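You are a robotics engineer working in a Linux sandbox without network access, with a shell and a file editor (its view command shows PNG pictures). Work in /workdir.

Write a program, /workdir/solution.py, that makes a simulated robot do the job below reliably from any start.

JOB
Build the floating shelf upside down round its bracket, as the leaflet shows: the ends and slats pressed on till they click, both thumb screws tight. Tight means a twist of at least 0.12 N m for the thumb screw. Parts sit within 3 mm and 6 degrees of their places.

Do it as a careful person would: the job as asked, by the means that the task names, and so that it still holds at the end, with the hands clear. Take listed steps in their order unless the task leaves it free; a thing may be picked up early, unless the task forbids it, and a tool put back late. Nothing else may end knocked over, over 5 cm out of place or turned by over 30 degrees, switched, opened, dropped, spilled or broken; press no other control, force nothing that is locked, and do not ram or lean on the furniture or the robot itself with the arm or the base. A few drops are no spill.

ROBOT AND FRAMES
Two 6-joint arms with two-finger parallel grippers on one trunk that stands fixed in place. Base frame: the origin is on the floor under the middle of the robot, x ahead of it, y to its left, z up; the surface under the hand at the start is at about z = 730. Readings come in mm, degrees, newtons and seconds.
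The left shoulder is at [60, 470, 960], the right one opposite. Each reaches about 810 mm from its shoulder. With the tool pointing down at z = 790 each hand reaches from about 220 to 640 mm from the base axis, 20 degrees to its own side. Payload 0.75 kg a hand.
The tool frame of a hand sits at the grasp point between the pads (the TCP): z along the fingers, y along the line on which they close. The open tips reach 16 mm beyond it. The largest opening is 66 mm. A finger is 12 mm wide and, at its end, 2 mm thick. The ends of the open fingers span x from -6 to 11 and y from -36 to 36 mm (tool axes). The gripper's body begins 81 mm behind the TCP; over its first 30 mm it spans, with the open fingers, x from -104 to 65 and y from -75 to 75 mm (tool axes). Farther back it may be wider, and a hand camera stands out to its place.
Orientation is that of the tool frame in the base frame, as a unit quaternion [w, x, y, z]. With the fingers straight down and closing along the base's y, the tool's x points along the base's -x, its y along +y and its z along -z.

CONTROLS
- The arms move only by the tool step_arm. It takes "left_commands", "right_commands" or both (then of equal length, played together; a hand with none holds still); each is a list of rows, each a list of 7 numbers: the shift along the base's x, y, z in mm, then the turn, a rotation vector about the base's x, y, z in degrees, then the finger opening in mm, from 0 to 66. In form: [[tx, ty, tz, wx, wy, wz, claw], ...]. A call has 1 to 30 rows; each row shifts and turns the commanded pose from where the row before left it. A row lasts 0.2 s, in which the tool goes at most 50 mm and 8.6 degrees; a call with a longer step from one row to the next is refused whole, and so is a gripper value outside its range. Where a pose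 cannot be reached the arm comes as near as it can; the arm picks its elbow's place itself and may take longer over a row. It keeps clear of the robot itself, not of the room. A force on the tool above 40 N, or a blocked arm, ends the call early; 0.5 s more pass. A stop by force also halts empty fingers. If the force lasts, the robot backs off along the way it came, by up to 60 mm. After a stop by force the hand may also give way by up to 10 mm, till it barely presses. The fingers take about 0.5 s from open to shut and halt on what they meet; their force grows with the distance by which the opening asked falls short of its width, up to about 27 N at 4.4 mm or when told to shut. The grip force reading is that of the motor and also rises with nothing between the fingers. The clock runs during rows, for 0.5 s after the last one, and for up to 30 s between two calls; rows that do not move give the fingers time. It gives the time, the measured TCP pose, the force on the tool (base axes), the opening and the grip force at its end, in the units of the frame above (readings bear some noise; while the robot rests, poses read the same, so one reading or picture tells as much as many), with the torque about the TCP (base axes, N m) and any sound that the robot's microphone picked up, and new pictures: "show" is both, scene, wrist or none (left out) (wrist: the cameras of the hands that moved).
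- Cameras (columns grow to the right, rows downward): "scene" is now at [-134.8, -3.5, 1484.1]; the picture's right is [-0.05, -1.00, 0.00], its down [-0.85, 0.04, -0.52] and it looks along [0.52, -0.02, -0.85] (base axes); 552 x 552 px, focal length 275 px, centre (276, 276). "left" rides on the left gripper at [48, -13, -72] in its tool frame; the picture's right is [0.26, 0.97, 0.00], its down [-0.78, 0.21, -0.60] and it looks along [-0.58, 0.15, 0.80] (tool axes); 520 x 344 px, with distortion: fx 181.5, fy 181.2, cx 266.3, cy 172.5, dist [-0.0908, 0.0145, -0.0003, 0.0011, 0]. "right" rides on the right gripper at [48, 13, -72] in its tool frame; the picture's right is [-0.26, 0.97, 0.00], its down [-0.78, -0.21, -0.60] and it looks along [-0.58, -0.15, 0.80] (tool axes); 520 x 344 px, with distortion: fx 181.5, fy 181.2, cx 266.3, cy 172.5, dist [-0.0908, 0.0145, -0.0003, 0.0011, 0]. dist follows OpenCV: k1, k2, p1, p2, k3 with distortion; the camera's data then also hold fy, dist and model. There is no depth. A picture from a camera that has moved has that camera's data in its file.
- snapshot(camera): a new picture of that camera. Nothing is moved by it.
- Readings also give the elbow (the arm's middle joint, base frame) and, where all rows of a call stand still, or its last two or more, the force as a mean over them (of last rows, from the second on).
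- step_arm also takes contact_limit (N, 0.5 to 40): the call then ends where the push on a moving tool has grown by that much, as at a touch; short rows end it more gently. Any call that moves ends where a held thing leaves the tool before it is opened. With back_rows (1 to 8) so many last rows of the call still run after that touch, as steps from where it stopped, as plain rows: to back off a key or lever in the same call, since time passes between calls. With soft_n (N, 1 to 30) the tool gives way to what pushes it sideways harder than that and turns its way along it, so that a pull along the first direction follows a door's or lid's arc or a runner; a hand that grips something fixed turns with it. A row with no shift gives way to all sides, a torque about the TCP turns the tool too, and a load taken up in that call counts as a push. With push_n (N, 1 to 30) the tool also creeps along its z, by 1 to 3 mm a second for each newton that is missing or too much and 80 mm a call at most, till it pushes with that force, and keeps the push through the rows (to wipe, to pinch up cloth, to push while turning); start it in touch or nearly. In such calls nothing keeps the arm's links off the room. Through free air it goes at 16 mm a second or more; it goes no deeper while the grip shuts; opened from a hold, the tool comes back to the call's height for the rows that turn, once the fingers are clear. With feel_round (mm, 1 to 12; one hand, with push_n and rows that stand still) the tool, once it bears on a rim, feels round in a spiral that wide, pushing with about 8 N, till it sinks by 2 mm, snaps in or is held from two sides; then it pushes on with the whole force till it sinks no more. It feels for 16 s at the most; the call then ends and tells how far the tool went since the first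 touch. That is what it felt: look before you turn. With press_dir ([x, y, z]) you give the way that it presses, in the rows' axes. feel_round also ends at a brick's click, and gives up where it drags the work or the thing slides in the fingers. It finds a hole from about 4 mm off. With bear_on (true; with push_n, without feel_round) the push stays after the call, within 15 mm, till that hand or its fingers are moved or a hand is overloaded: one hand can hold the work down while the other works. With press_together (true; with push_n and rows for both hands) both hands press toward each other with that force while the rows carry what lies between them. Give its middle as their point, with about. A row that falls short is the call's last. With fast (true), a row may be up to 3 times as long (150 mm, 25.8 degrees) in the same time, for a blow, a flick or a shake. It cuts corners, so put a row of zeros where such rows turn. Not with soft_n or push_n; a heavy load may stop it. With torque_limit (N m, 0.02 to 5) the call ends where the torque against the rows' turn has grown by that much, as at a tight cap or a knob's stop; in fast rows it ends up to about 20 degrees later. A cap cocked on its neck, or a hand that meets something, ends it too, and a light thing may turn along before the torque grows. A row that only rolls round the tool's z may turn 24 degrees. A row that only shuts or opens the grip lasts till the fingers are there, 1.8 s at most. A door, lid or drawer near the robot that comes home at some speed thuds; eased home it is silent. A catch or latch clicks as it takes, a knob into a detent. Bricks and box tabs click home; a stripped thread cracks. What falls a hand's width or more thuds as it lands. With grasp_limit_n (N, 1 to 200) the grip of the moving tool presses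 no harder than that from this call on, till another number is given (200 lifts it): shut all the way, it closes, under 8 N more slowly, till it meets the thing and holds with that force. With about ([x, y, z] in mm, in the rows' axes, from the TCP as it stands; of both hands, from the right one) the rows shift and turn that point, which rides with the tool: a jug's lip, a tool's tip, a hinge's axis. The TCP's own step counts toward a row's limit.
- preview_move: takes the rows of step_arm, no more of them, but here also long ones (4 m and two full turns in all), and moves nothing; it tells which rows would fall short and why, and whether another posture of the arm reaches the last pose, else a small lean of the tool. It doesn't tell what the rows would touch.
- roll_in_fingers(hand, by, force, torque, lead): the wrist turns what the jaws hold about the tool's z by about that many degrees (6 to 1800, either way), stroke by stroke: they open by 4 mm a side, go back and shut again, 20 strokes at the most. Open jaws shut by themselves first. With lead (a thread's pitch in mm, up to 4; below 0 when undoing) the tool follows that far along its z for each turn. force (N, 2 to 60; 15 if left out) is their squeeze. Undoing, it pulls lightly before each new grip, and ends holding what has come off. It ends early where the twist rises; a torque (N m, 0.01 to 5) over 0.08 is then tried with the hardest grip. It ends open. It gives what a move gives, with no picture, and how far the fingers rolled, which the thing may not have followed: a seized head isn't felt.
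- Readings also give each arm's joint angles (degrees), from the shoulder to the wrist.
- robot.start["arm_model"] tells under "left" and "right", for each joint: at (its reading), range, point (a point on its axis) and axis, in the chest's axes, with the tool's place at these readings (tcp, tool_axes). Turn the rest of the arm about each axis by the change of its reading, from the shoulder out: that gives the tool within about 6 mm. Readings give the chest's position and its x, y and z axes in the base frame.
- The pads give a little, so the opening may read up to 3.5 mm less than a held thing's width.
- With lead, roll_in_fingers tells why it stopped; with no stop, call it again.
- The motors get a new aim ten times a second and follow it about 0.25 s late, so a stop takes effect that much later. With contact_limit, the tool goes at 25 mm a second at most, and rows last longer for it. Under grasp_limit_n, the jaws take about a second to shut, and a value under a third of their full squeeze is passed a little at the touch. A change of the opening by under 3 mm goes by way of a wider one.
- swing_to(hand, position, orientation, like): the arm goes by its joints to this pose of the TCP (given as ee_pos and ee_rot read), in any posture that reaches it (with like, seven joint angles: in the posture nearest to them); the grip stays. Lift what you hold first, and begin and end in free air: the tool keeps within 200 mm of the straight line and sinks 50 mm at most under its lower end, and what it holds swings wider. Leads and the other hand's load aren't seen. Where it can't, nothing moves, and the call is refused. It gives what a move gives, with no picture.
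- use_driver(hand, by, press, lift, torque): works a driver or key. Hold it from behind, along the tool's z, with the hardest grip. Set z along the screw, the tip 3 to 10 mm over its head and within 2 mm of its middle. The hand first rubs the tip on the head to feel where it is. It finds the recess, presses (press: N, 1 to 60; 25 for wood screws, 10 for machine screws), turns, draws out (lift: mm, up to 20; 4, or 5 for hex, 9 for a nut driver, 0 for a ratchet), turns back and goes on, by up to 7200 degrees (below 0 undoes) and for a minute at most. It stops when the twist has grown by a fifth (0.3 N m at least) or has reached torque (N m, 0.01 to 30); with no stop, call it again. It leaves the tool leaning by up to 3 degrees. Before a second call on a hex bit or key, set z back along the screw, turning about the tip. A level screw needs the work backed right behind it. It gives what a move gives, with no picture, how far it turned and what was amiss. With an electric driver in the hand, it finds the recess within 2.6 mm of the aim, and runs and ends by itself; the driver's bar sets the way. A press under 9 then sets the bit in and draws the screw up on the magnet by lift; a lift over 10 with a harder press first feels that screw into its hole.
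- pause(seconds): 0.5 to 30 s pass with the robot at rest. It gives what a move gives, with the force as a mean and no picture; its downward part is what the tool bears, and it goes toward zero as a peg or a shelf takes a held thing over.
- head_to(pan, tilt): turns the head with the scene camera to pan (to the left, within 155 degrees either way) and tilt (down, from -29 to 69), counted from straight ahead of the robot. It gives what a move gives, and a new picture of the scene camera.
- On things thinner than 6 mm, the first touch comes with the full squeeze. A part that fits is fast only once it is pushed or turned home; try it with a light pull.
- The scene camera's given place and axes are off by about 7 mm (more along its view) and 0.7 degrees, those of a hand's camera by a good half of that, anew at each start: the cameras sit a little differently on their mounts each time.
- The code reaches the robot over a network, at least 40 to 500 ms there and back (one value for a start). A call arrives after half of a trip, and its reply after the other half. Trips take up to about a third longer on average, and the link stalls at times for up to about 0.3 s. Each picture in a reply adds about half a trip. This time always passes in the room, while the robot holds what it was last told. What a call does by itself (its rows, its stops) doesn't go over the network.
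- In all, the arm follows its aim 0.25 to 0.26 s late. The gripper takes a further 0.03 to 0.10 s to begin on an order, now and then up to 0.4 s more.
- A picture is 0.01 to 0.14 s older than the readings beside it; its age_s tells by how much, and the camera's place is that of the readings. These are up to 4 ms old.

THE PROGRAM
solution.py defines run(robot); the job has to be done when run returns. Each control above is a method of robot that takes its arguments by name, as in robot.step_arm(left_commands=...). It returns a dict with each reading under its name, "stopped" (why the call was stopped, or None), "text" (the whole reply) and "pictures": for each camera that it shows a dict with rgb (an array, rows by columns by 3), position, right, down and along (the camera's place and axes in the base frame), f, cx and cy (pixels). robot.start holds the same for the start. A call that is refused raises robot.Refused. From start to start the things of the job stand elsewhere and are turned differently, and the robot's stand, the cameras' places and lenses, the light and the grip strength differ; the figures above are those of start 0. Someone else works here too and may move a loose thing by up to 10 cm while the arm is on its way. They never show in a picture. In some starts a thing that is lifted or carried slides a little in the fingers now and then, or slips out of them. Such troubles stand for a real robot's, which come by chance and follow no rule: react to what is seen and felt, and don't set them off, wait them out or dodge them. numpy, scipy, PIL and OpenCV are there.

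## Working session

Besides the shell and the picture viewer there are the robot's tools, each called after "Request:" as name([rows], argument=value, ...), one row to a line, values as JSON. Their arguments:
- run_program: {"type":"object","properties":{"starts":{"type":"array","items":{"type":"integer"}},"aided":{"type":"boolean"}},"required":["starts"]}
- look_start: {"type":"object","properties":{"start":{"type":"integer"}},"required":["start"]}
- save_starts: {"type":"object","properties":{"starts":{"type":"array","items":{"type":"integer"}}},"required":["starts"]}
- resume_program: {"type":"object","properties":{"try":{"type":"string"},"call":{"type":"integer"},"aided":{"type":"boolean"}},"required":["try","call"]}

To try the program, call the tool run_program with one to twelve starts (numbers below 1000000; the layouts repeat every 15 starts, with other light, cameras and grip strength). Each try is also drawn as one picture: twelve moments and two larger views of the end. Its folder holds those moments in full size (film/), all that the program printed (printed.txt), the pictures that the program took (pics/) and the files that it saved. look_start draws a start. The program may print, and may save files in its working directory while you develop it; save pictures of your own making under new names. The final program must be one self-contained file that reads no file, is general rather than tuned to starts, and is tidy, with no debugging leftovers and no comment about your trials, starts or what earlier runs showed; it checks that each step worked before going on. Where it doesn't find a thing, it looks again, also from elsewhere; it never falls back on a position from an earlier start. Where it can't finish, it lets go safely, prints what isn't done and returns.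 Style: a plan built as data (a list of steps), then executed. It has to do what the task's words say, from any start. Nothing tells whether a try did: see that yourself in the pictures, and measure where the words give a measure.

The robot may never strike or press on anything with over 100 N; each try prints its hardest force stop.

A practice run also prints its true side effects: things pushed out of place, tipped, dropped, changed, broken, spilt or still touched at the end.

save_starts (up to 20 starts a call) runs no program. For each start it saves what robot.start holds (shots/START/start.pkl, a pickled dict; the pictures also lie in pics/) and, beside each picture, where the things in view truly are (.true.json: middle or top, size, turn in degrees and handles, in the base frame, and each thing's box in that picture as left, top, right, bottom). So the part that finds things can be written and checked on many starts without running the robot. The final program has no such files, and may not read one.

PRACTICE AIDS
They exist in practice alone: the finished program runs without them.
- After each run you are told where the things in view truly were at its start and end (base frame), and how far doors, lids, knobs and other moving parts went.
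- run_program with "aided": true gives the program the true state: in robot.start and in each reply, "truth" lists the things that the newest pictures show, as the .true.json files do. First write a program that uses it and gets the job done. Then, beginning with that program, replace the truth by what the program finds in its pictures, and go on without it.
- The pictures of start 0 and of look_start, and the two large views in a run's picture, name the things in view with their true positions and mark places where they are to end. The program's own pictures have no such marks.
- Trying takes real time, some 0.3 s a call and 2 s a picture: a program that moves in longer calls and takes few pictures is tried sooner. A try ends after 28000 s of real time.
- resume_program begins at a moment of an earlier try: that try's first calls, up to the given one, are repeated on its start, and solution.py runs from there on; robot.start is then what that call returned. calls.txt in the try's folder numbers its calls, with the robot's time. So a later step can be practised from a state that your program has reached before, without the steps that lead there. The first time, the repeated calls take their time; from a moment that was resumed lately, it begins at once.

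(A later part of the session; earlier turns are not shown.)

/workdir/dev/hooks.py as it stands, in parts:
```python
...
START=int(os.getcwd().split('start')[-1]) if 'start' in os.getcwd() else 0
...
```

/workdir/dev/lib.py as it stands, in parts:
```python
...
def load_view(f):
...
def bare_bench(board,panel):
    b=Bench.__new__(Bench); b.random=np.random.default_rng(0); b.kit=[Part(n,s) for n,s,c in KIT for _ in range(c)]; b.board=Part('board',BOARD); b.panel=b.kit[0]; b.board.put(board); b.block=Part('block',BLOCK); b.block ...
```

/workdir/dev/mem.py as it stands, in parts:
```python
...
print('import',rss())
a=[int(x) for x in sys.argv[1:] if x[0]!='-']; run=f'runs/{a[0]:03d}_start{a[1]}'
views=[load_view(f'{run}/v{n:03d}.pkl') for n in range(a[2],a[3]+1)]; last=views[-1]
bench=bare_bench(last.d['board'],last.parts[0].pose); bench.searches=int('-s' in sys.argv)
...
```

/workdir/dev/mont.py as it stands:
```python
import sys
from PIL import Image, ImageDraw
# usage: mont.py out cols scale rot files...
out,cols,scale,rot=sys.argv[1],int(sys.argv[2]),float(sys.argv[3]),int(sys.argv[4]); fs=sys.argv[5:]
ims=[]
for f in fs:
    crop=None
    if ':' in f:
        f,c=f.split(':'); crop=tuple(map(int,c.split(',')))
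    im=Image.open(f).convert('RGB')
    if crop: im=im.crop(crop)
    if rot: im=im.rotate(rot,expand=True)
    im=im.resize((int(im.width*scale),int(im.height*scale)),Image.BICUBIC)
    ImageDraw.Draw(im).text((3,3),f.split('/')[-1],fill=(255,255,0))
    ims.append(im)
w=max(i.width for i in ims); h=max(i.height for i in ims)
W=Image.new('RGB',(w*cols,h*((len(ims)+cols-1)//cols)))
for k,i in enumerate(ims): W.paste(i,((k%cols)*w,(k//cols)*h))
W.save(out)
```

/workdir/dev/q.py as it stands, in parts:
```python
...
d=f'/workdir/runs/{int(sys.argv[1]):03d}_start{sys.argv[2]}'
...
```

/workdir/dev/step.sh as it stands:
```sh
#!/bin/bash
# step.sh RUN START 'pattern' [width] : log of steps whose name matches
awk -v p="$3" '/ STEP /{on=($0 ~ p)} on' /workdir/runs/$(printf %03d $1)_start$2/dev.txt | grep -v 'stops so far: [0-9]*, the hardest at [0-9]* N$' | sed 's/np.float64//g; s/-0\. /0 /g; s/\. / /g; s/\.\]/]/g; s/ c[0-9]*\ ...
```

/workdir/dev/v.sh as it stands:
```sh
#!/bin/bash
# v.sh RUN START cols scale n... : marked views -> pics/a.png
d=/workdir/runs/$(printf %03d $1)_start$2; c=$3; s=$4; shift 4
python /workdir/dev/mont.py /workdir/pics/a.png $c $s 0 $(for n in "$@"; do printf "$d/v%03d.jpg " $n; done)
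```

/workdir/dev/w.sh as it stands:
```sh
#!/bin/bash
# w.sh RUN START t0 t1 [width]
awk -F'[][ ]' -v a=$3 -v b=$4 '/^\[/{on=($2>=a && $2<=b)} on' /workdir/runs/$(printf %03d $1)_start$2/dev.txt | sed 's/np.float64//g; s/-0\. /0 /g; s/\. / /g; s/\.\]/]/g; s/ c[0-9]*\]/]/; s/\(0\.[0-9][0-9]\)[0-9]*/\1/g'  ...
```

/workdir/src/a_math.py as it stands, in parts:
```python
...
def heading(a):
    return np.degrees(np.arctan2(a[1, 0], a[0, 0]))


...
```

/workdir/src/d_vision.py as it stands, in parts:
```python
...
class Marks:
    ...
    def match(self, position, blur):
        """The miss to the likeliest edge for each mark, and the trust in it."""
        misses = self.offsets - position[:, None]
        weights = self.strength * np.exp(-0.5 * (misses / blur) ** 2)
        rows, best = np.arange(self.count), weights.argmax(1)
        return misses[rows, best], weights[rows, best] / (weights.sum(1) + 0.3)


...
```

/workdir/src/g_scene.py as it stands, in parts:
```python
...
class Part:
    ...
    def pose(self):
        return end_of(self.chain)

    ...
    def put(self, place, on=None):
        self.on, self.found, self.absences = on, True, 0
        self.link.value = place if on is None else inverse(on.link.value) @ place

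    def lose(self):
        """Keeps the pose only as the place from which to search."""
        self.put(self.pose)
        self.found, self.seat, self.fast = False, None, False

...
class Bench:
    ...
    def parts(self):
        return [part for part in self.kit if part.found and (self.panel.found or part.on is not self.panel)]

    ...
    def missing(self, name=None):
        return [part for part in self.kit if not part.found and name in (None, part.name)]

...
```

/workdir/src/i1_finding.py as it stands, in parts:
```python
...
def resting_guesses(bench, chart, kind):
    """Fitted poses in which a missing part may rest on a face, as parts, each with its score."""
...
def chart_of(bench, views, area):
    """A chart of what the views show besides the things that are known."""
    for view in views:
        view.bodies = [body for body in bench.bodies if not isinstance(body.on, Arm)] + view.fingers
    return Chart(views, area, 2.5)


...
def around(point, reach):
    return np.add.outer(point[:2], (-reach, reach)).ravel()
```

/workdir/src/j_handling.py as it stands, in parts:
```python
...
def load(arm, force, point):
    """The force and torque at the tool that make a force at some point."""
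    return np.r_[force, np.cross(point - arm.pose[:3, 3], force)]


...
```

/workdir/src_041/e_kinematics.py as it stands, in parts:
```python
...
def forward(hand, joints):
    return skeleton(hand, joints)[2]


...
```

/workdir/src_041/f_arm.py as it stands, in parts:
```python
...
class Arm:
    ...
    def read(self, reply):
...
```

```bash
cd /workdir; for s in 46 43 37 41 47 48 50 55; do echo == $s; dev/step.sh 43 $s 'bracket' 150 | grep -E '\] (bracket|slide|TROU|FINAL|LEG)' | sed 's/\] bracket/] b/' | awk '{ if ($2=="slide" && n++>1) next; if($2!="slide") n=0; print}' | cut -c1-120 | head -24; done
```

```text
== 46
[972] LEG bracket 1.98 left Stop [-48 25 26 122 -122 11] [427.54 6.58 749.3] 1.69
[1029] b 0 [8.36 -1.21] [-48.85 2.54 4.07 -0.59 3.91 -2.51] b(387,13,768)y-91t4 p(443,13,763)y-89t0
[1054] b 1 [13.58 5] [-42.9 1.77 3.91 -0.24 2.81 -2.24] b(394,12,768)y-90t3 p(443,12,763)y-89t0
[1058] b 1 [19.08 14.98] [-35.15 0.63 2.95 0.02 2.66 -1.07] b(401,11,768)y-89t2 p(443,12,763)y-89t0
[1062] slide -25 [-25.09 0.01 2.56 0.26 1.8 0.18] b(410,10,767)y-88t2 p(443,12,763)y-89t0
[1066] slide -17 [-18.43 -0.18 1.41 -0.3 2.33 0.25] b(417,10,766)y-88t2 p(443,12,763)y-89t0
[1089] FINAL bracket [0.79 -0.04 -1.32 -0.12 1.42 -0.09] high 0.23 ((0.68), 227)
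== 43
[754] LEG bracket 2.19 right Stop [-48 -25 26 -122 -122 -11] [475.76 -32.61 749.3] -2.16
[807] b 0 [8.32 -1.1] [-48.78 -1.61 3.97 0.85 3.72 2.48] b(438,-40,768)y-89t3 p(494,-39,763)y-92t0
[827] b 1 [15.23 8.32] [-40.53 -0.77 5.57 0.37 3.26 1.81] b(447,-38,768)y-90t2 p(495,-39,763)y-93t0
[830] b 1 [17.5 13.62] [-36.43 0.54 4.12 0.52 1.89 1.02] b(452,-37,766)y-91t1 p(495,-39,763)y-93t0
[833] slide -25 [-23.96 1.42 3.07 0.84 2.13 0.26] b(464,-37,765)y-92t1 p(495,-39,763)y-93t0
[836] slide -17 [-17.18 1.58 2.21 0.96 2.44 0.09] b(470,-37,765)y-92t1 p(495,-39,763)y-93t0
[857] FINAL bracket [0.38 0.01 -1.14 0.1 2.7 -0] high 1.48 ((0.90), 242)
== 37
[947] LEG bracket 2.02 right Stop [-48 -25 26 -122 -122 -11] [481.12 -64.16 749.3] -2.20
[1007] b 0 [8.1 -0.13] [-48.44 -2.63 3.9 0.55 3.83 2.16] b(436,-68,767)y-89t4 p(492,-69,763)y-92t0
[1028] b 1 [11.63 2.55] [-45.29 -3.45 4.24 0.09 3.68 2.37] b(440,-67,767)y-90t4 p(493,-68,763)y-92t0
[1032] b 1 [16.66 1.53] [-42.94 -4.31 0.7 -0.07 2.51 3.94] b(449,-63,764)y-91t3 p(500,-65,763)y-95t0
[1062] b 1 [10.83 2.23] [-45.91 -3.86 2.31 -0.25 3.96 2.24] b(448,-61,765)y-93t5 p(501,-64,763)y-95t0
[1066] b 1 [12.21 -1.68] [-46.9 -4.19 1.17 -0.16 3 3.62] b(456,-58,764)y-94t4 p(508,-63,763)y-97t0
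[1094] b 0 [6.84 -0.81] [-49.45 -2.7 5.04 0.88 4.02 2.02] b(452,-57,768)y-95t4 p(509,-63,763)y-98t0
[1116] b 1 [12.29 2.02] [-45.25 -3.25 3.97 0.29 3.81 2.69] b(458,-56,767)y-95t4 p(510,-62,763)y-98t0
[1144] b 1 [11.16 2.25] [-45.73 -3.21 4.07 0.14 3.89 2.33] b(459,-53,767)y-96t4 p(512,-60,763)y-99t0
[1148] b 1 [14.17 -1.31] [-45.68 -4.25 2.54 0.24 2.87 4.04] b(467,-50,765)y-97t4 p(517,-58,763)y-101t0
[1173] b 0 [5.83 -1.15] [-50.19 -2 5.19 0.48 4.3 1.84] b(461,-47,768)y-99t4 p(518,-58,763)y-101t0
[1196] b 1 [10.96 1.98] [-45.98 -3.01 3.78 0.13 3.99 2.35] b(467,-47,766)y-99t4 p(519,-57,763)y-102t0
[1224] b 1 [9.25 -1.2] [-48.34 -3.19 2.85 0.11 3.65 2.73] b(468,-46,765)y-100t4 p(520,-56,763)y-102t0
[1248] b 0 [6.5 -2.16] [-50.26 -2.38 5.8 0.65 3.88 2.28] b(464,-44,768)y-100t4 p(521,-56,763)y-102t0
[1271] b 1 [11.79 2.3] [-45.39 -3.18 4.15 0.12 3.94 2.48] b(470,-45,766)y-100t4 p(522,-56,763)y-103t0
[1275] b 1 [15.34 2.8] [-43.12 -4.06 2.59 0.15 3.02 3.27] b(478,-42,765)y-101t3 p(528,-54,763)y-105t0
[1306] b 1 [12.04 2.4] [-45.18 -3.48 4.89 0.02 3.76 2.51] b(477,-40,767)y-103t4 p(529,-53,763)y-105t0
[1309] b 1 [13.57 -0.95] [-45.86 -4.13 3.21 0.22 3.05 3.79] b(485,-37,765)y-104t3 p(534,-51,763)y-107t0
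[1335] b 0 [6.24 -0.83] [-49.76 -3.51 6.26 0.51 3.98 1.86] b(479,-36,769)y-106t4 p(535,-51,763)y-108t0
[1358] b 1 [11.45 2.75] [-45.37 -3.28 4.02 0.2 4.05 2.28] b(484,-36,766)y-105t4 p(535,-51,763)y-108t0
[1361] b 1 [14.38 -0.67] [-45.3 -4.37 3.24 -0.03 3.03 3.92] b(491,-35,766)y-106t3 p(540,-50,763)y-110t0
[1392] b 1 [12.48 2.86] [-44.74 -3.57 3.74 0.01 3.84 2.51] b(493,-31,766)y-108t4 p(542,-48,763)y-111t0
[1395] b 1 [14.06 2.96] [-43.8 -3.89 2.65 -0.02 3.48 2.89] b(498,-30,765)y-109t4 p(546,-48,763)y-113t0
[1420] b 0 [3.88 -0.6] [-50.96 -0.97 5.02 0.56 4.55 1.19] b(493,-25,768)y-111t4 p(547,-48,763)y-113t0
== 41
[903] LEG bracket 2.13 right Stop [-48 -24 27 127 127 0] [426.59 -61.62 749.3] -1.00
[965] b 0 [8.37 -1.97] [-49.29 -2.09 4.33 0.59 4.2 2.72] b(384,-73,770)y-87t4 p(440,-70,763)y-90t0
[987] b 1 [12.75 8.91] [-41.66 -1.69 2.33 0.12 4.04 1] b(391,-72,768)y-89t3 p(440,-70,763)y-90t0
[990] b 1 [19.3 14.9] [-35.09 -0.84 1.26 -0.21 2.74 1.14] b(397,-71,767)y-89t2 p(440,-70,763)y-90t0
[993] slide -25 [-26.34 -0.33 1.09 -0.12 2.61 0.01] b(407,-70,766)y-90t2 p(440,-70,763)y-90t0
[997] slide -17 [-17.14 0.42 1.32 -0.05 2.34 0.02] b(415,-70,767)y-90t2 p(440,-70,763)y-90t0
[1023] FINAL bracket [1.13 0.08 -1.31 0.03 1.43 0.07] high 0.03 ((0.87), 226)
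== 47
[856] LEG bracket 2.10 right Stop [-48 -25 26 -122 -122 -11] [466.4 -38.58 749.3] 0.01
[919] b 0 [8.23 -0.21] [-48.41 -1.14 4.27 0.69 3.82 2.22] b(436,-35,768)y-87t3 p(492,-32,763)y-90t0
[942] b 1 [12.22 2.52] [-45.03 -1.26 1.8 0.21 3.77 2.53] b(440,-34,765)y-87t4 p(492,-32,763)y-90t0
[945] b 1 [14.4 1.65] [-44.11 -1.98 -0.09 -0.19 2.81 3.32] b(445,-31,763)y-87t3 p(497,-30,763)y-91t0
[975] b 1 [11.03 -0.3] [-46.99 -1.77 2.17 0.28 3.67 2.96] b(446,-30,765)y-88t4 p(498,-30,763)y-92t0
[1000] b 0 [6.9 -0.56] [-49.33 -1.77 3.8 0.5 4.16 1.96] b(441,-31,767)y-89t4 p(498,-30,763)y-92t0
[1023] b 1 [13.29 3.43] [-44.02 -1.55 4 0.18 3.73 2.58] b(446,-30,767)y-89t4 p(498,-30,763)y-92t0
[1027] b 1 [17.98 2.74] [-41.62 -2.46 2.77 0.1 2.3 3.97] b(453,-28,766)y-89t3 p(502,-28,763)y-94t0
[1058] b 1 [9.63 2.73] [-46.13 -0.58 3.42 0.2 3.25 1.8] b(450,-25,766)y-92t4 p(503,-28,763)y-94t0
[1062] b 1 [12.47 1.38] [-45.28 -1.55 0.49 0 3.01 2.89] b(457,-23,764)y-92t3 p(509,-26,763)y-96t0
[1088] b 0 [6.44 0.12] [-49.16 -0.18 5 0.76 3.84 1.67] b(453,-22,768)y-94t4 p(510,-26,763)y-96t0
[1111] b 1 [10.24 2.49] [-46.1 -1.21 2.89 0.43 3.97 2.03] b(457,-22,766)y-93t4 p(510,-26,763)y-96t0
[1115] b 1 [15.92 2.43] [-43 -2.17 2.32 0.22 2.98 3.52] b(464,-20,765)y-94t3 p(515,-24,763)y-98t0
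[1147] b 1 [10.46 2.85] [-45.77 -1.03 3.58 0.4 3.82 2] b(463,-18,766)y-96t4 p(516,-24,763)y-98t0
[1151] b 1 [15.52 2.85] [-42.95 -2.32 2.31 0.15 2.8 3.31] b(470,-16,765)y-96t4 p(521,-23,763)y-100t0
[1181] b 0 [1.73 -6.94] [-55.15 -2.45 3.61 0.3 4.42 2.27] b(446,-5,767)y-105t5 p(504,-20,763)y-107t0
[1209] b 0 [6.1 -2.29] [-50.59 -1.69 5.36 0.82 4.15 2.22] b(448,-6,768)y-105t4 p(504,-21,763)y-107t0
[1233] b 1 [9.56 2.16] [-46.58 -0.77 4.31 0.36 3.86 1.94] b(452,-6,767)y-105t4 p(504,-21,763)y-107t0
[1263] b 1 [9.18 1.87] [-46.94 -1.32 3.24 0.12 4 1.91] b(454,-4,766)y-106t4 p(506,-20,763)y-108t0
[1291] b 0 [7.4 -0.22] [-48.92 -1.75 5.89 0.68 4.18 2.01] b(452,-3,769)y-106t4 p(506,-20,763)y-108t0
[1314] b 1 [6.63 0.76] [-48.79 -1.67 4.72 0.55 4.05 1.55] b(458,0,768)y-106t4 p(509,-16,763)y-108t0
[1346] b 1 [14.95 3.31] [-43.26 -2.21 5.77 0.53 3.85 3.05] b(462,0,769)y-105t4 p(510,-16,763)y-109t0
[1350] b 1 [17.12 5.23] [-40.75 -2.26 6.14 0.62 1.88 3.11] b(469,2,769)y-107t2 p(515,-14,763)y-111t0
[1356] TROUBLE slide the bracket through the spar the bracket's arms did not go through the windows 
== 48
[826] LEG bracket 2.10 right Stop [-48 -25 26 -122 -122 -11] [465.99 -16.6 749.3] 1.39
[883] b 0 [9.26 -0.36] [-47.98 -2.28 3.85 0.63 3.94 2.53] b(433,-32,768)y-86t4 p(488,-29,763)y-89t0
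[903] b 1 [12.56 4.33] [-43.9 -1.81 3.85 0.51 3.49 2.16] b(437,-31,768)y-87t3 p(488,-28,763)y-89t0
[906] b 1 [18.91 12.34] [-36.43 -0.21 3.53 -0.36 2.2 1.7] b(445,-29,768)y-88t2 p(488,-28,763)y-89t0
[910] slide -25 [-24.97 1.03 1.44 0.3 2.65 0.01] b(456,-28,766)y-89t3 p(488,-28,763)y-89t0
[912] slide -17 [-17.83 0.19 1.42 0.08 2.63 0.07] b(463,-28,766)y-89t3 p(488,-28,763)y-89t0
[932] FINAL bracket [0.2 0.11 -1.67 0.07 1.35 -0] high -0.32 ((0.90), 187)
== 50
[850] LEG bracket 2.12 right Stop [-48 -25 26 -122 -122 -11] [492.12 -21.47 749.3] -2.47
[905] b 0 [8.37 -0.91] [-48.75 -1.42 4.31 0.64 4.13 2.44] b(434,-26,769)y-89t4 p(490,-26,763)y-91t0
[925] b 1 [12.87 2.67] [-44.55 -2.63 4.87 -0.71 3.48 2.64] b(439,-25,769)y-89t4 p(491,-25,763)y-92t0
[928] b 1 [18.97 12.92] [-36.19 -0.47 2.79 -0.19 2.52 1.57] b(448,-24,767)y-90t2 p(491,-25,763)y-92t0
[931] slide -25 [-25.14 0.59 1.64 0.25 2.86 0.22] b(459,-23,766)y-92t2 p(491,-25,763)y-92t0
[934] slide -17 [-17.87 0.43 1.58 0.16 2.54 0.29] b(466,-23,766)y-92t2 p(491,-25,763)y-92t0
[953] FINAL bracket [0.46 0.18 -2.33 0.04 2.47 -0.31] high -0.09 ((0.80), 229)
== 55
[896] LEG bracket 2.12 right Stop [-48 -25 26 -122 -122 -11] [485.65 -32.66 749.3] -0.38
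[956] b 0 [6.45 -2.92] [-50.73 -2.6 4.31 0.68 4.18 2.47] b(435,-36,769)y-87t4 p(492,-33,763)y-90t0
[977] b 1 [12.1 1.08] [-45.95 -2.01 5.16 0.39 4.49 2.89] b(441,-34,768)y-87t3 p(492,-33,763)y-90t0
[1004] b 1 [11.36 -0.97] [-47.19 -2.71 3.09 0 3.87 3.21] b(442,-33,765)y-88t4 p(494,-32,763)y-91t0
[1028] b 0 [6.36 -0.06] [-49.37 -2.46 4.17 0.6 4.23 1.69] b(438,-34,767)y-89t4 p(495,-32,763)y-91t0
[1050] b 1 [11.64 2.14] [-45.53 -2.45 3.17 0.12 3.87 2.48] b(443,-32,766)y-89t3 p(495,-32,763)y-91t0
[1077] b 1 [11.47 3.38] [-44.74 -1.81 5.02 0.47 2.7 2.12] b(445,-30,768)y-90t2 p(497,-31,763)y-92t0
[1081] b 1 [15.78 3.91] [-42.23 -2.47 3.77 0.14 2.46 3.1] b(451,-26,767)y-90t2 p(501,-28,763)y-93t0
[1105] b 0 [4.75 -2.62] [-51.39 -0.67 5.68 0.79 3.93 1.95] b(444,-24,768)y-92t4 p(501,-27,763)y-94t0
[1126] b 1 [12.72 5.32] [-43.3 -1.55 4.81 0.37 3.32 1.94] b(453,-23,768)y-92t3 p(502,-26,763)y-94t0
[1129] b 1 [17.08 15.28] [-35.95 0.26 3.89 0.19 2.4 0.47] b(460,-22,767)y-93t2 p(502,-26,763)y-94t0
[1133] slide -25 [-26.03 0.62 3.08 0.3 2.35 -0.29] b(469,-22,767)y-94t2 p(502,-26,763)y-94t0
[1136] slide -17 [-17.11 0.64 2.15 0.21 2.54 -0.09] b(478,-23,766)y-94t2 p(502,-26,763)y-94t0
[1154] FINAL bracket [0.64 0.2 -2.16 0.06 1.72 0.02] high -0.50 ((0.91), 188)
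```

```bash
cd /workdir; dev/w.sh 43 43 944 1300 175 | grep -v 'bear (\|bear \[' | sed 's/P0\.[0-9]*\/[0-9]* B0\.[0-9]*\/[0-9]*//; s/ [lr] 0\.[0-9]s \[[^]]*\]//' | head -80
```

```text
[944]  look 145  panel:0.49/120[-0.2 -0.2 0 0 0 -0.1] E[-11.7 5.4 0] t0.0/0
[944] STEP set the drilled slat on its dowels
[944] LEG drilled slat 2.03 right Stop [6 0 17 0 -162 -0] [451.31 -31.95 781] -92.92
[954]  look 146  drilled slat:0.78/113[0 0.7 0 0 0 1] E[-9.4 5.7 0] t0.0/0
[958]  look 147  drilled slat:0.88/184[-0.1 -0.6 0 0 0 -0] E[-9.5 5 0] t0.0/0
[961]  look 148  drilled slat:0.85/187[0.5 -0.3 0 0 0 -0.1] E[-9 4.7 0] t0.0/0
[966] at drilled slat [-0.83 0.41 0.1 -0.02 -0.06 0.13]
[967] width 54.80 25.70
[970]  look 149  drilled slat:0.89/188[0 -0.1 0.1 -0.1 -0.2 -0] E[-9.9 4.6 0.5] t0.3/0
[973]  >> step_arm stopped in row 9 (right hand): the held thing left the tool; the commanded pose is now the measured one
[973] TROUBLE set the drilled slat on its dowels the right arm was stopped: stopped in row 9 (right hand): the held thing left the tool; the commanded pose is now the measured
[982] STEP find the parts
[988]  look 150  panel:0.75/221[0.2 0.2 0 0 0 0.2] E[-10.4 5 0] t0.0/0
[992]  look 151  
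[996]  look 152  
[1002]  look 153  
[1002] found drilled slat 0.92 [484.31 -242.7 747.94] 1.99
[1002] STEP set the drilled slat on its dowels
[1002] LEG drilled slat 27.21 right Stop [26 0 18 180 0 0] [452.03 -32 781] -92.16
[1024]  look 154  drilled slat:0.74/109[-0.1 0.7 -0.3 -0.8 0.3 0.3] E[-9.6 5 0.7] t2.0/2
[1028]  look 155  drilled slat:0.90/147[0 -0.3 0 0 -0.1 -0.2] E[-9.6 4.8 0.7] t1.9/2
[1031]  look 156  drilled slat:0.88/157[-0.1 0 0 0 0 0] E[-9.7 4.8 0.7] t1.8/2
[1044] at drilled slat [5.22 4.02 -3.95 0.28 0.51 0.86]
[1046] width 0.10 18.80
[1052] TROUBLE set the drilled slat on its dowels the fingers missed the drilled slat 
[1067] STEP set the drilled slat on its dowels
[1067] LEG drilled slat 31.92 right Stop [35 0 18 0 -170 -0] [451.82 -32.24 781] -92.36
[1082]  look 157  drilled slat:0.16/117[0 1.4 0 -0.4 -0.2 -1.1] E[-5.5 -7.8 0.7] t1.6/2
[1082]  look 158  drilled slat:0.57/128[0.4 -0.2 0 -0.1 -0.1 0.1] E[-1.6 2.4 0.7] t1.6/2
[1087]  look 159  drilled slat:0.46/144[0.5 1.3 0.1 0 -0.1 0.2] E[-1 3.7 0.8] t1.5/2
[1087]  look 160  drilled slat:0.90/142[0 -0.1 0.2 0 0 0] E[-10.3 4.2 1] t1.5/2
[1090]  look 161  drilled slat:0.86/160[0 0.2 0 0 0.1 0] E[-10.3 4.3 1] t1.6/2
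[1106] at drilled slat [3.48 4.15 5.23 0.23 0.2 -0.39]
[1107] width 54.40 26.40
[1110]  look 162  drilled slat:0.91/164[-2.5 -0.6 -0.4 -0.6 -0.8 1.3] E[-10.8 4.4 1.5] t3.2/3
[1115]  look 163  panel:0.51/63[3.9 -0.1 0 0 0 1.7] E[-1.9 -44.2 0] t0.0/0 drilled slat:0.84/167[0 0 0.1 0.1 0 0] E[-11.1 5
[1118]  look 164  panel:0.51/64[0 0.1 0 0 0 0.3] E[-1.9 -44.1 0] t0.0/0 drilled slat:0.83/165[0 0.1 0 0.1 0 -0] E[-11.2 5.3
[1118]  look 165  panel:0.82/64[-0.4 0 0 0 0 0.1] E[-10.6 -49.1 0] t0.0/0 drilled slat:0.84/165[0 0 0 0.1 0 -0] E[-12.2 5.7 1.8]
[1122]  look 166  panel:0.87/61[0.1 0.1 0 0 0 -0.1] E[-10.5 -49 0] t0.0/0 drilled slat:0.91/166[0 -0.1 0.1 0 0 0] E[-11.8 5.9 
[1125] hover [0 -0.5 8] [-0.73 -1.24 9.4]
[1146]  look 167  panel:0.51/68[-0.5 -1.2 0 0 0 0.3] E[-11 -50.2 0] t0.0/0
[1146]  look 168  panel:0.56/72[-0.5 0 0 0 0 -0] E[-11.2 -58.1 0] t0.0/0
[1146]  look 169  drilled slat:0.66/162[-0.4 0.2 2 0 0.7 -0.3] E[-11.4 -3.5 -1] t0.7/1
[1146] FINAL drilled slat [-0.38 0.2 2.03 0.02 0.67 -0.26] high 4.02 ((0.66), 162)
[1146] STEP press the drilled slat till it clicks
[1159]  look 170  panel:0.56/27[0.3 -1.7 0 0 0 -1] E[-11.3 -59.7 0] t0.0/0
[1159]  look 171  panel:0.56/31[0 0.3 0 0 0 0] E[-11.6 -53.6 0] t0.0/0
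[1166] press 5 [-2.83 -0.32 1.06] s(515,13,784)y-89t0 s(459,-42,787)y-89t1
[1168] press 9 [-1.93 -0.63 0.62] s(515,13,784)y-89t0 s(460,-43,787)y-89t1
[1169] press 14 [-1.72 -0.62 0.55] s(515,13,784)y-89t0 s(460,-43,787)y-89t1
[1171] press 20 [-1.41 -0.51 0.56] s(515,13,784)y-89t0 s(460,-43,787)y-89t2
[1176]  look 172  panel:0.58/32[0.2 2.1 0 0 0 -0.2] E[-11.4 -51.6 0] t0.0/0
[1186]  look 173  panel:0.31/189[0.3 -0.5 0 0 0 1.5] E[-11.1 -52 0] t0.0/0
[1194] press 5 [-0.17 -0.66 3.6] s(515,13,784)y-89t0 s(468,-44,797)y-94t4
[1195] press 9 [-3.43 -1.77 -7.16] s(515,13,784)y-89t0 s(477,-50,820)y-99t17
[1197] press 14 [-4.65 -4.16 -21.87] s(515,13,784)y-89t0 s(480,-61,843)y-102t32
[1198] press 20 [-8.12 -7.85 -44] s(515,13,784)y-89t0 s(484,-80,862)y-107t45
[1204]  look 174  panel:0.05/180[-0.3 -0.5 0 0 0 0.5] E[-10.3 -84.6 0] t0.0/0
[1204]  look 175  panel:0.38/176[-0.6 -0.3 0 0 0 0.1] E[-23 -84 0] t0.0/0
[1204] TROUBLE press the drilled slat till it clicks the drilled slat did not click 
[1219] STEP set the drilled slat on its dowels
[1219] LEG drilled slat 30.51 right Stop [4 0 18 0 180 0] [435.05 -40.5 781] -87.39
[1246]  look 176  drilled slat:0.63/120[-0.3 -3.5 -0.6 0 0 0.4] E[-10.6 -35.1 1.4] t0.7/0
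[1250]  look 177  drilled slat:0.32/141[0.7 -0.1 0.1 0 -0.2 -0.3] E[-10.3 -36.2 1.5] t0.5/0
[1250]  look 178  drilled slat:0.48/143[0.8 -0.4 -0.1 0 0 -0.1] E[-9.8 -49.2 1.4] t0.5/0
[1254]  look 179  drilled slat:0.51/153[0 0.2 0 0 0 -0.4] E[-9.2 -49.1 1.3] t0.5/0
[1264] at drilled slat [0.5 -0.39 0.89 -0.07 0.07 -0.02]
[1265] width 54.80 25.90
[1268]  look 180  drilled slat:0.52/148[0 0 -0.2 0.2 0 0.1] E[-9 -49.7 1.4] t0.2/1
[1270]  look 181  panel:0.33/62[0.3 0.1 0 0 0 -0.4] E[-21.5 -84.3 0] t0.0/0 drilled slat:0.41/149[0 0 -0.2 0.1 0.1 0.2] E[-8.3 -49.
[1270]  look 182  panel:0.66/68[0 0 0 0 0 0] E[-17.3 -83.5 0] t0.0/0 drilled slat:0.42/151[0 0 -0.1 0.1 -0.1 0] E[-7.4 -49.6 1.8] t
[1275]  look 183  panel:0.88/62[-0.3 -0.1 0 0 0 -0.2] E[-17.6 -83.5 0] t0.0/0 drilled slat:0.48/150[0 0 0 0 -0.1 -0] E[-14.7 -49
[1277]  look 184  panel:0.92/60[-0.1 0.1 0 0 0 -0.2] E[-17.6 -83.4 0] t0.0/0 drilled slat:0.49/148[0 0 0 0 -0.2 0] E[-15.2 -49
[1280] hover [0 -0.5 8] [1.92 -0.11 9.4]
[1300]  look 185  panel:0.67/67[1.3 -1.6 0 0 0 -0.9] E[-17.5 -85.1 0] t0.0/0 ABS:dril1
[1300]  look 186  drilled slat:0.30/150[-0.2 0.1 2.2 0 0.1 -0.2] E[-14.5 -51 -0.8] t0.1/1 ABS:dril1
[1300] FINAL drilled slat [-0.21 0.12 2.18 -0.01 0.12 -0.15] high 2.55 ((0.30), 150)
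[1300] TROUBLE set the drilled slat on its dowels the drilled slat is not seen in its place 
```

```bash
cd /workdir; python dev/q.py 43 43 150,153,154,156,157,159,161,162,163 panel,drill 2>&1 | tail -12; cat dev/q.py | head; dev/v.sh 43 43 3 0.55 153 156 157 161 163 166
```

```text
import pickle,sys,numpy as np
# q.py RUN START n... : truth in views
d=f'/workdir/runs/{int(sys.argv[1]):03d}_start{sys.argv[2]}'
key=[a for a in sys.argv[3:] if not a.isdigit()]
for n in [a for a in sys.argv[3:] if a.isdigit()]:
    v=pickle.load(open(f'{d}/v{int(n):03d}.pkl','rb'))
    print(n,' '.join('%s(%d,%d,%d)y%dt%d'%(x['name'].split()[-1][:4],*x['centre'],x['yaw'],x['tilt']) for x in v['truth'] or [] if any(k in x['name'] for k in key)))
```

View /workdir/pics/a.png

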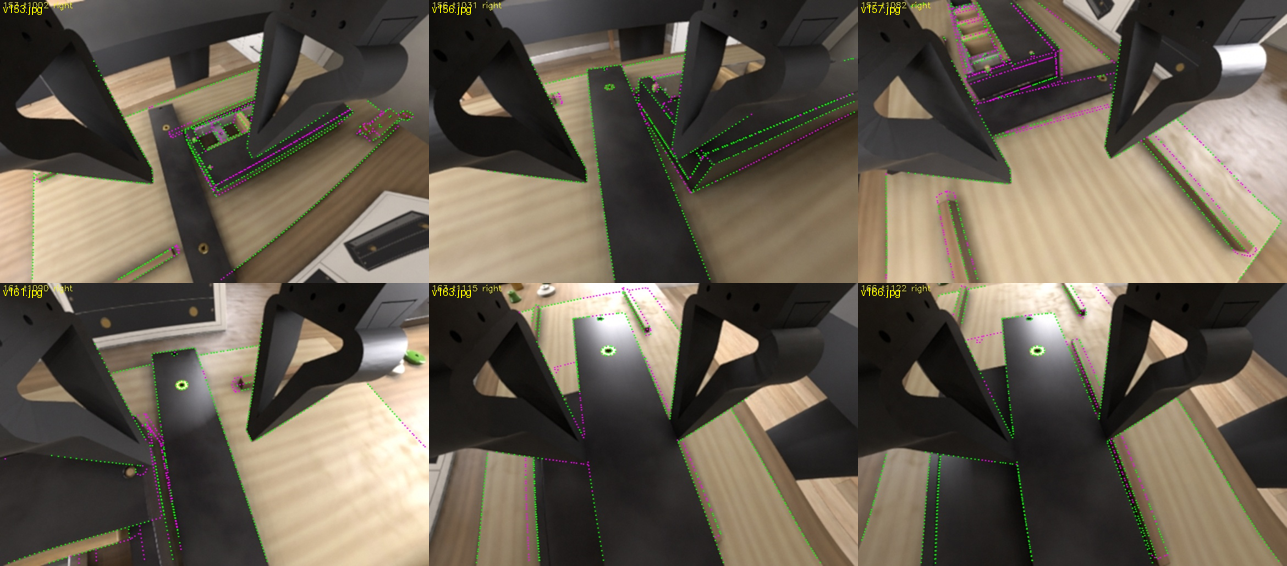

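```bash
cd /workdir; python dev/q.py 43 43 150 153 156 157 159 161 162 163 panel drill plain; python - <<'E'
import pickle,numpy as np,sys
sys.argv=['x']; exec(open('/workdir/dev/lib.py').read())
CL=pickle.load(open('runs/043_start43/cl.pkl','rb'))
L=open('runs/043_start43/calls.txt').read().split('\n'); print(L[600][:150])
import re
calls=[l for l in L if re.match(r'\s*\d+',l) and 'snapshot' not in l]
print(len(calls),len(CL))
for l,c in zip(calls,CL):
    t=float(re.findall(r'[\d.]+',l)[1])
    if 1031<t<1047 or 1090<t<1110: print(l[:30],forward(c[0],c[4])[:3,3].round(1),(forward(c[0],c[5])-forward(c[0],c[4]))[:3,3].round(1),np.round(c[9]))
E
```

```text
150 slat(519,-40,784)y-92t0 slat(494,-247,747)y-9t2 pane(495,-39,763)y-93t0
153 slat(519,-40,784)y-92t0 slat(494,-247,747)y-9t2 pane(495,-39,763)y-93t0
156 slat(519,-40,784)y-92t0 slat(494,-247,747)y-9t2 pane(495,-39,763)y-93t0
157 slat(520,-29,784)y-92t0 slat(490,-233,747)y-4t2 pane(496,-29,763)y-92t0
159 slat(520,-29,784)y-92t0 slat(490,-233,747)y-4t2 pane(496,-29,763)y-92t0
161 slat(520,-29,784)y-92t0 slat(490,-233,747)y-4t2 pane(496,-29,763)y-92t0
162 slat(515,-5,784)y-91t0 slat(479,-221,789)y-1t3 pane(491,-4,763)y-91t0
163 slat(515,13,784)y-89t0 slat(459,-39,833)y-91t4 pane(491,13,763)y-89t0
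601 1166.9 s step_arm
922 800
530 1031.3 s step_arm [ 519.4 -253.2  792.5] [ 0.8  0.9 -8.7] [-10.  -4.   2.]
532 1033.5 s step_arm [ 522.6 -252.8  779.3] [-2.1 -0.  -9.3] [-10.  -5.   3.]
533 1035.0 s step_arm [ 525.4 -255.   773. ] [ -6.6   1.3 -16.2] [-8. -7.  9.]
534 1036.4 s step_arm [ 527.5 -255.7  768.9] [-11.2   2.  -19.5] [-2. -7. 13.]
535 1037.9 s step_arm [ 527.8 -255.7  767.8] [-11.5   2.  -18.4] [-4. -8. 16.]
536 1039.3 s step_arm [ 527.2 -256.   766.7] [-11.5   2.  -17.2] [ 2. -6. 15.]
537 1040.8 s step_arm [ 526.6 -256.5  765.5] [-10.9   2.5 -16. ] [ 4. -8. 16.]
538 1042.2 s step_arm [ 526.4 -257.2  764.4] [-10.4   2.9 -14.8] [ -3. -11.  17.]
539 1043.5 s step_arm [ 526.4 -257.2  764.3] [-10.4   2.6 -14.8] [  2. -10.  18.]
540 1044.8 s step_arm [ 526.4 -257.1  764.2] [-10.6   2.9 -14.7] [ -2. -13.  18.]
541 1046.5 s step_arm [ 522.5 -249.5  764.8] [ -5.3  -6.  -14.2] [ 0. -7. 20.]
559 1090.5 s step_arm [ 525.6 -239.   793.6] [ -1.6   2.6 -11.1] [-12.  -6.   5.]
561 1093.3 s step_arm [ 530.2 -238.2  790.6] [ -6.   2. -22.] [-16. -11.  18.]
562 1095.4 s step_arm [ 534.5 -238.7  784.3] [-13.6   1.  -30.1] [-2. -7. 25.]
563 1097.5 s step_arm [ 536.1 -239.9  779.6] [-15.3   2.1 -31.4] [ -9. -14.  29.]
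564 1099.8 s step_arm [ 528.3 -240.3  755.2] [-7.5  2.5 -7. ] [-6. -8. 18.]
565 1101.1 s step_arm [ 528.4 -239.9  755.1] [-0.6  5.4 13.1] [15. -0.  6.]
566 1102.4 s step_arm [ 527.4 -239.6  755.2] [ 0.4  5.1 13. ] [17.  1.  5.]
567 1103.6 s step_arm [ 526.3 -239.   755.3] [ 0.9  4.2 13. ] [18.  1.  4.]
568 1104.8 s step_arm [ 525.4 -238.   755.1] [ 1.8  3.2 13.2] [12. -1.  3.]
569 1106.1 s step_arm [ 521.9 -232.4  755. ] [ 8.  -1.4 15.6] [12.  2.  2.]
570 1107.6 s step_arm [ 519.5 -227.6  754.9] [ 9.  -4.5 14.1] [ 4.  1. -1.]
```

```bash
cd /workdir; export OMP_NUM_THREADS=1; dev/w.sh 43 43 2100 2245 175 | grep -v 'bear' | cut -c1-170 | head -16; python dev/q.py 43 43 283 285 panel drill plain brack; dev/v.sh 43 43 3 0.55 283 284 285 286 295 296
```

```text
[2102]  look 278 r 0.2s [0.1 -0.5 0 0 0.1 0] P0.67/62 B0.53/213 panel:0.67/62[-0.1 0 0 0 0 0.1] E[-17.8 -89.1 0] t0.0/0 drilled slat:0.67/149[0 0 0.1 0.1 0 -0] E[-12 5.6 
[2104]  look 279 r 0.2s [0.2 -0.5 -0.2 -0.1 0.1 0] P0.64/61 B0.55/239 panel:0.64/61[-0.2 0 0 0 0 0.1] E[-18 -89.2 0] t0.0/0 drilled slat:0.63/149[0 0 0 0 0 -0] E[-12.1 5.
[2107] hover [0 -0.5 8] [0.27 -0.91 7.34]
[2130]  look 280 r 0.2s [0.2 -0.2 -0.3 -0.1 0.1 0] P0.58/70 B0.60/369 panel:0.58/70[2.9 -0.7 0 0 0 -0.4] E[-17.1 -90.1 0] t0.0/0 ABS:dril1
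[2130]  look 281 r 0.2s [0.1 0 -0.3 -0.1 0 -0] P0.62/73 B0.61/369 panel:0.62/73[-0.2 0.4 0 0 0 0.2] E[-18.4 -102.8 0] t0.0/0
[2130]  look 282 r 0.1s [0.1 0 -0.3 0 0.1 0] P0.61/71 B0.61/367 drilled slat:0.46/149[0.3 -0.1 0.4 0 0 -0.5] E[-10.4 -7 -3.6] t0.0/2
[2130] FINAL drilled slat [0.28 -0.06 0.36 -0.03 -0.03 -0.48] high 0.45 ((0.46), 149)
[2130] TROUBLE set the drilled slat on its dowels the drilled slat is not seen in its place 
[2142] STEP find the parts
[2145]  look 283 r 0.3s [-0.1 -0.1 -0.1 0.1 0 0.1] P0.26/224 B0.59/364 panel:0.26/224[-0.2 1.5 0 0 0 0.8] E[-18.7 -101.2 0] t0.0/0
[2145] TROUBLE find the parts the panel is not where it was 
[2155] STEP find the parts
[2159]  look 284 r 0.1s [0.4 0.3 0.2 -0.2 0 0.1] P0.00/0 B0.53/330 
[2163]  look 285 r 0.1s [0.2 0.3 0 0.1 0.1 0.1] P0.00/0 B0.65/326 
[2169]  look 286 r 0.1s [0.1 0 -0.7 -0.1 -0.1 -0] P0.00/0 B0.60/348 
[2169] found drilled slat 0.78 [441.5 -42.62 787.44] 1.29
283 brac(469,48,762)y-93t9 slat(518,44,785)y-93t0 slat(453,-48,788)y-94t2 pane(493,45,763)y-93t0
285 brac(469,48,762)y-93t9 slat(518,44,785)y-93t0 slat(453,-48,788)y-94t2 pane(493,45,763)y-93t0
```

View /workdir/pics/a.png

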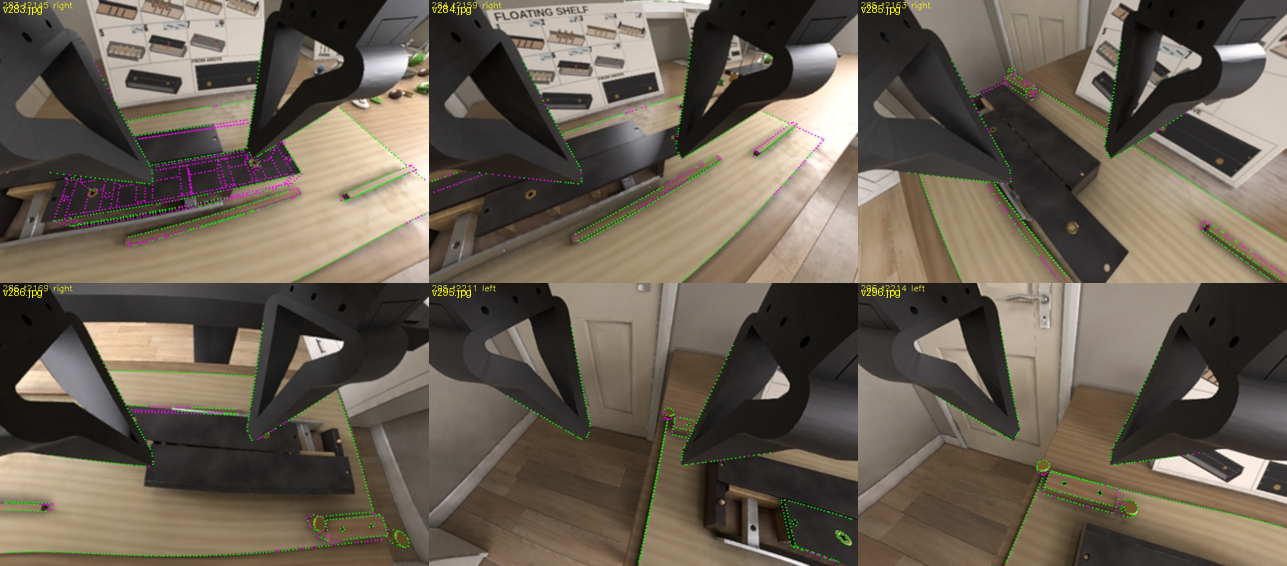

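```bash
cd /workdir; export OMP_NUM_THREADS=1; cat dev/st.py; cat > dev/pan.py <<'E'
exec(open('/workdir/dev/lib.py').read())
# pan.py RUN START first last: re-finds the panel with what is seated on it
a=[int(x) for x in sys.argv[1:] if x[0]!='-']; run=f'runs/{a[0]:03d}_start{a[1]}'
views=[load_view(f'{run}/v{n:03d}.pkl') for n in range(a[2],a[3]+1)]; ref=load_view(f'{run}/v{(a[4] if len(a)>4 else a[2]):03d}.pkl')
bench=bare_bench(ref.d['board'],ref.parts[0].pose)
for p,(n,P,on) in list(zip(ref.parts,ref.d['parts']))[1:]:
    q=bench.missing(n)[0]; q.put(P,bench.panel if on=='panel' else None); q.seat=q.link.value if on=='panel' else None
old=bench.panel.middle; bench.panel.lose(); t=time.process_time()
chart=chart_of(bench,views,around(old,260))
for sc,g in resting_guesses(bench,chart,bench.panel): print(round(sc,2),g.pose[:3,3],heading(g.pose))
print(time.process_time()-t,[ (x['centre'],x['yaw']) for x in views[-1].d['truth'] if 'panel' in x['name']])
E
python dev/pan.py 43 43 151 153 -v; python dev/pan.py 43 43 284 286 283 -v
```

```text
__name__='x'
exec(open('/workdir/dev/dry.py').read())
def state(run,s,n):
    "the bench as the program knew it after look n"
    d=f'/workdir/runs/{run:03d}_start{s}'; b=fake(s%15); seen=set()
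    D=pickle.load(open(f'{d}/v{n:03d}.pkl','rb'))
    for k in range(n,0,-1):
        e=pickle.load(open(f'{d}/v{k:03d}.pkl','rb'))
        if e['hand'] not in seen: seen.add(e['hand']); a=getattr(b,e['hand']); a.errors=e['errors']; a.mount.value=e['mount']
        if len(seen)==2: break
    for p in b.kit: p.found=False
    b.board.put(D['board']); b.block.put(D.get('block',D['board']@BLOCK_PLACE))
    for nm,P,on in D['parts']:
        p=b.missing(nm)[0]; p.put(P,b.panel if on=='panel' else None)
        if on=='panel':
            st=[t for t in PLAN if t.name==nm and norm((t.seat-p.link.value)[:2,3])<8]
            if st: p.seat=st[0].seat; p.fast=True
    b.target=b.panel.pose
    return b
def why(b,p,top=14):
    s=Stop(b,p,p.pose); G=GRASPS[p.shape]; rows=[]
    print(p.name,'board',carry(inverse(b.board.pose),p.middle).round(),'trunk',carry(inverse(b.trunk),p.middle).round(),round(heading(p.pose)),round(tilt(p.pose)),'down:',(tilt(s.tools)>127).sum(),'reach',np.isfinite(s.costs).sum(1))
    for k in np.nonzero(np.isfinite(s.costs).any(0))[0]:
        t=s.tools[k]; o,r=opening_for(b,t,G[k].width,p,p); pts=carry(t,hand_points(o))
        cl={q.name:q.shape.clearance(carry(inverse(q.pose),pts)).min() for q in b.bodies if q is not p}; cl['table']=pts[:,2].min()-TABLE_Z
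        w=min(cl,key=cl.get); rows.append((min(r,off_trunk(b,t)),k,(G[k].pose@PINCH)[:3,3].round(),t[:3,2].round(2),t[:3,0].round(1),s.costs[:,k].round(1),round(r,1),w,round(off_trunk(b,t),1)))
    for r in sorted(rows,key=lambda r:-r[0])[:top]: print(' ',*r[1:])
    rest panel 0.2 0.56 0.57 0.36 [484.01 -33.64 763.  ] 0.0
0.36 [484.01 -33.64 739.  ] -2.1168973088726664
    rest panel 0.14 0.26 0.27 0.01 [ 481.45 -105.86  763.  ] 0.0
0.01 [ 481.45 -105.86  739.  ] -2.0917274044621674
    rest panel 0.14 0.3 0.32 0.05 [482.08 -93.59 763.  ] 0.0
0.05 [482.08 -93.59 739.  ] -2.446585966975842
2.586382532 [([495.0, -39.0, 763.0], -93.0)]
    rest panel 0.15 0.14 0.15 -0.11 [477.01 -47.07 763.  ] 0.0
-0.11 [477.01 -47.07 739.  ] -2.674035505498708
    rest panel 0.14 0.13 0.15 -0.12 [483.95 -24.58 763.  ] 0.0
-0.12 [483.95 -24.58 739.  ] -0.920427375262877
    rest panel 0.14 0.13 0.13 -0.13 [476.32 -56.41 763.  ] 0.0
-0.13 [476.32 -56.41 739.  ] -2.851259281508638
2.395127028 [([493.0, 45.0, 763.0], -93.0)]
```

```bash
cd /workdir; dev/step.sh 43 47 'put the' 190 | grep -E 'LEG|at thumb|width|TROU|screw:' | sed 's/P0\.[0-9]*\/[0-9]* B0\.[0-9]*\/[0-9]*//; s/ [lr] 0\.[0-9]s \[[^]]*\]//' | grep -v panel: | head -40;  dev/step.sh 43 48 'put the right' 190 | grep -E 'LEG|at thumb|width|TROU' | head
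```

```text
[1780] LEG thumb screw 6.62 left Stop [-3 4 37 68 117 -30] [453.4 -134.34 787] -4.46
[1787]  look 216  thumb screw:0.75/19[0.5 0.4 0.1 0.2 -0.8 -0.1] E[-15 -5.3 -1.1] t1.1/0
[1792]  look 217  thumb screw:0.90/30[0.8 -0.4 0.1 0.1 0 -0] E[-14.5 -7.2 -1] t1.2/0
[1795]  look 218  thumb screw:0.79/31[0.1 -0.5 0.2 0 0 -0] E[-14.4 -7.6 -0.8] t1.2/0
[1795]  look 219  thumb screw:0.79/31[0.5 0.3 0 -0.2 -0.2 -0.2] E[-14.5 -7.8 -0.8] t1.0/0
[1802] at thumb screw [-1.04 0.87 -0.45 -0.31 0.04 0.16]
[1804] width 32.00 25.10
[1811] TROUBLE put the right thumb screw in the fingers missed the thumb screw 
[1826] LEG thumb screw 6.74 left Stop [0 5 37 99 99 -44] [451.98 -133.45 787] 24.53
[1830]  look 220  thumb screw:0.77/20[-0.7 -0.8 0 0 0 -0.8] E[-14.9 -6.5 -0.5] t0.0/0
[1835]  look 221  thumb screw:0.76/32[1 -0.5 0 0 0 0.1] E[-14.1 -7.7 -0.5] t0.0/0
[1838]  look 222  thumb screw:0.78/33[0 -1.2 0 0 0 -0] E[-14 -8.5 -0.5] t0.0/0
[1844] at thumb screw [1.04 0.82 0.32 -0.18 0.1 -0.22]
[1846] width 31.80 24.80
[1853] TROUBLE put the right thumb screw in the fingers missed the thumb screw 
[1868] LEG thumb screw 7.72 left Stop [-3 4 37 68 117 -30] [452.18 -133.18 787] -5.60
[1875]  look 223  thumb screw:0.79/20[-0.9 1.9 0.8 0.7 -0.7 -0.9] E[-15.6 -5.3 -0.1] t2.0/0
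[1880]  look 224  thumb screw:0.82/35[0.4 -0.4 0.1 0.1 0.1 0] E[-15.3 -6.8 0.1] t2.0/0
[1883]  look 225  thumb screw:0.80/37[-0.4 -0.1 0 0 0 0] E[-15.9 -6.7 0.1] t1.9/0
[1889] at thumb screw [-0.47 -0.27 0.4 0.08 -0.19 -0.11]
[1891] width 31.90 25.10
[1899] TROUBLE put the right thumb screw in the fingers missed the thumb screw 
[1914] LEG thumb screw 7.38 left Stop [-3 -4 39 -68 117 30] [452.14 -133.12 787] -125.61
[1920]  look 226  thumb screw:0.76/23[-0.7 0.7 0.6 0.6 -0.4 -0.6] E[-15.8 -5.3 0.7] t2.6/0
[1925]  look 227  thumb screw:0.77/37[0.4 -0.3 0.1 0.1 0.1 0] E[-15.3 -5.4 0.8] t2.7/0
[1928]  look 228  thumb screw:0.62/38[0.6 -0.6 0 0.1 0 -0] E[-14.8 -5.6 0.8] t2.7/0
[1934] at thumb screw [0.53 0.08 0.04 0.01 0.02 -0.05]
[1936] width 21.20 24.70
[1939]  look 229  thumb screw:0.91/48[-0.3 0.3 0.5 -2.6 2 -0.2] E[-14.2 -4.7 0.5] t1.0/1
[1966]  look 233  thumb screw:0.76/40[0.1 -0.1 -0.1 0.2 -0.1 0] E[-15.2 -6.9 0.3] t0.5/1
[1979]  look 235  thumb screw:0.74/45[-0.1 -0.1 1.9 -1.2 0.5 0] E[-16.3 -6 -0.6] t1.3/0
[2170] LEG thumb screw 2.70 left Stop [0 -1 38 119 119 -16] [468.31 88.04 787] 54.51
[2181]  look 260  thumb screw:0.76/20[-0.8 2.3 0 0 0 -1.4] E[-15.8 -6.2 -0.5] t0.0/0
[2185]  look 261  thumb screw:0.88/26[-0.3 0.1 0 0 0 0] E[-15.8 -6.5 -0.5] t0.0/0
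[2189]  look 262  thumb screw:0.88/30[0.3 -0.3 0 0 0 -0] E[-15.7 -6.9 -0.5] t0.0/0
[2194] at thumb screw [-0.78 0.27 -1.39 -0.16 0.13 -0.01]
[2196] width 31.80 24.80
[2203] TROUBLE put the left thumb screw in the fingers missed the thumb screw 
[2218] LEG thumb screw 2.90 left Stop [1 0 41 22 164 -3] [470.64 89.02 787] -36.50
[2222]  look 263  thumb screw:0.80/20[-0.4 0.2 0 0 0 -0.1] E[-16 -6.5 -0.5] t0.0/0
[1102] LEG thumb screw 6.88 left Stop [-4 -3 37 -34 128 15] [449.59 -123.93 787] -88.41
[1120] at thumb screw [0.66 0.02 -0.17 0.05 0.18 -0]
[1122] width 31.80 32.70
[1128] TROUBLE put the right thumb screw in the fingers missed the thumb screw 
[1142] LEG thumb screw 7.06 left Stop [-4 -4 37 -51 124 23] [449.55 -124.12 787] -118.54
[1165] at thumb screw [0.18 -0.37 -0.24 -0.11 0.12 0.06]
[1167] width 20.70 32.90
```

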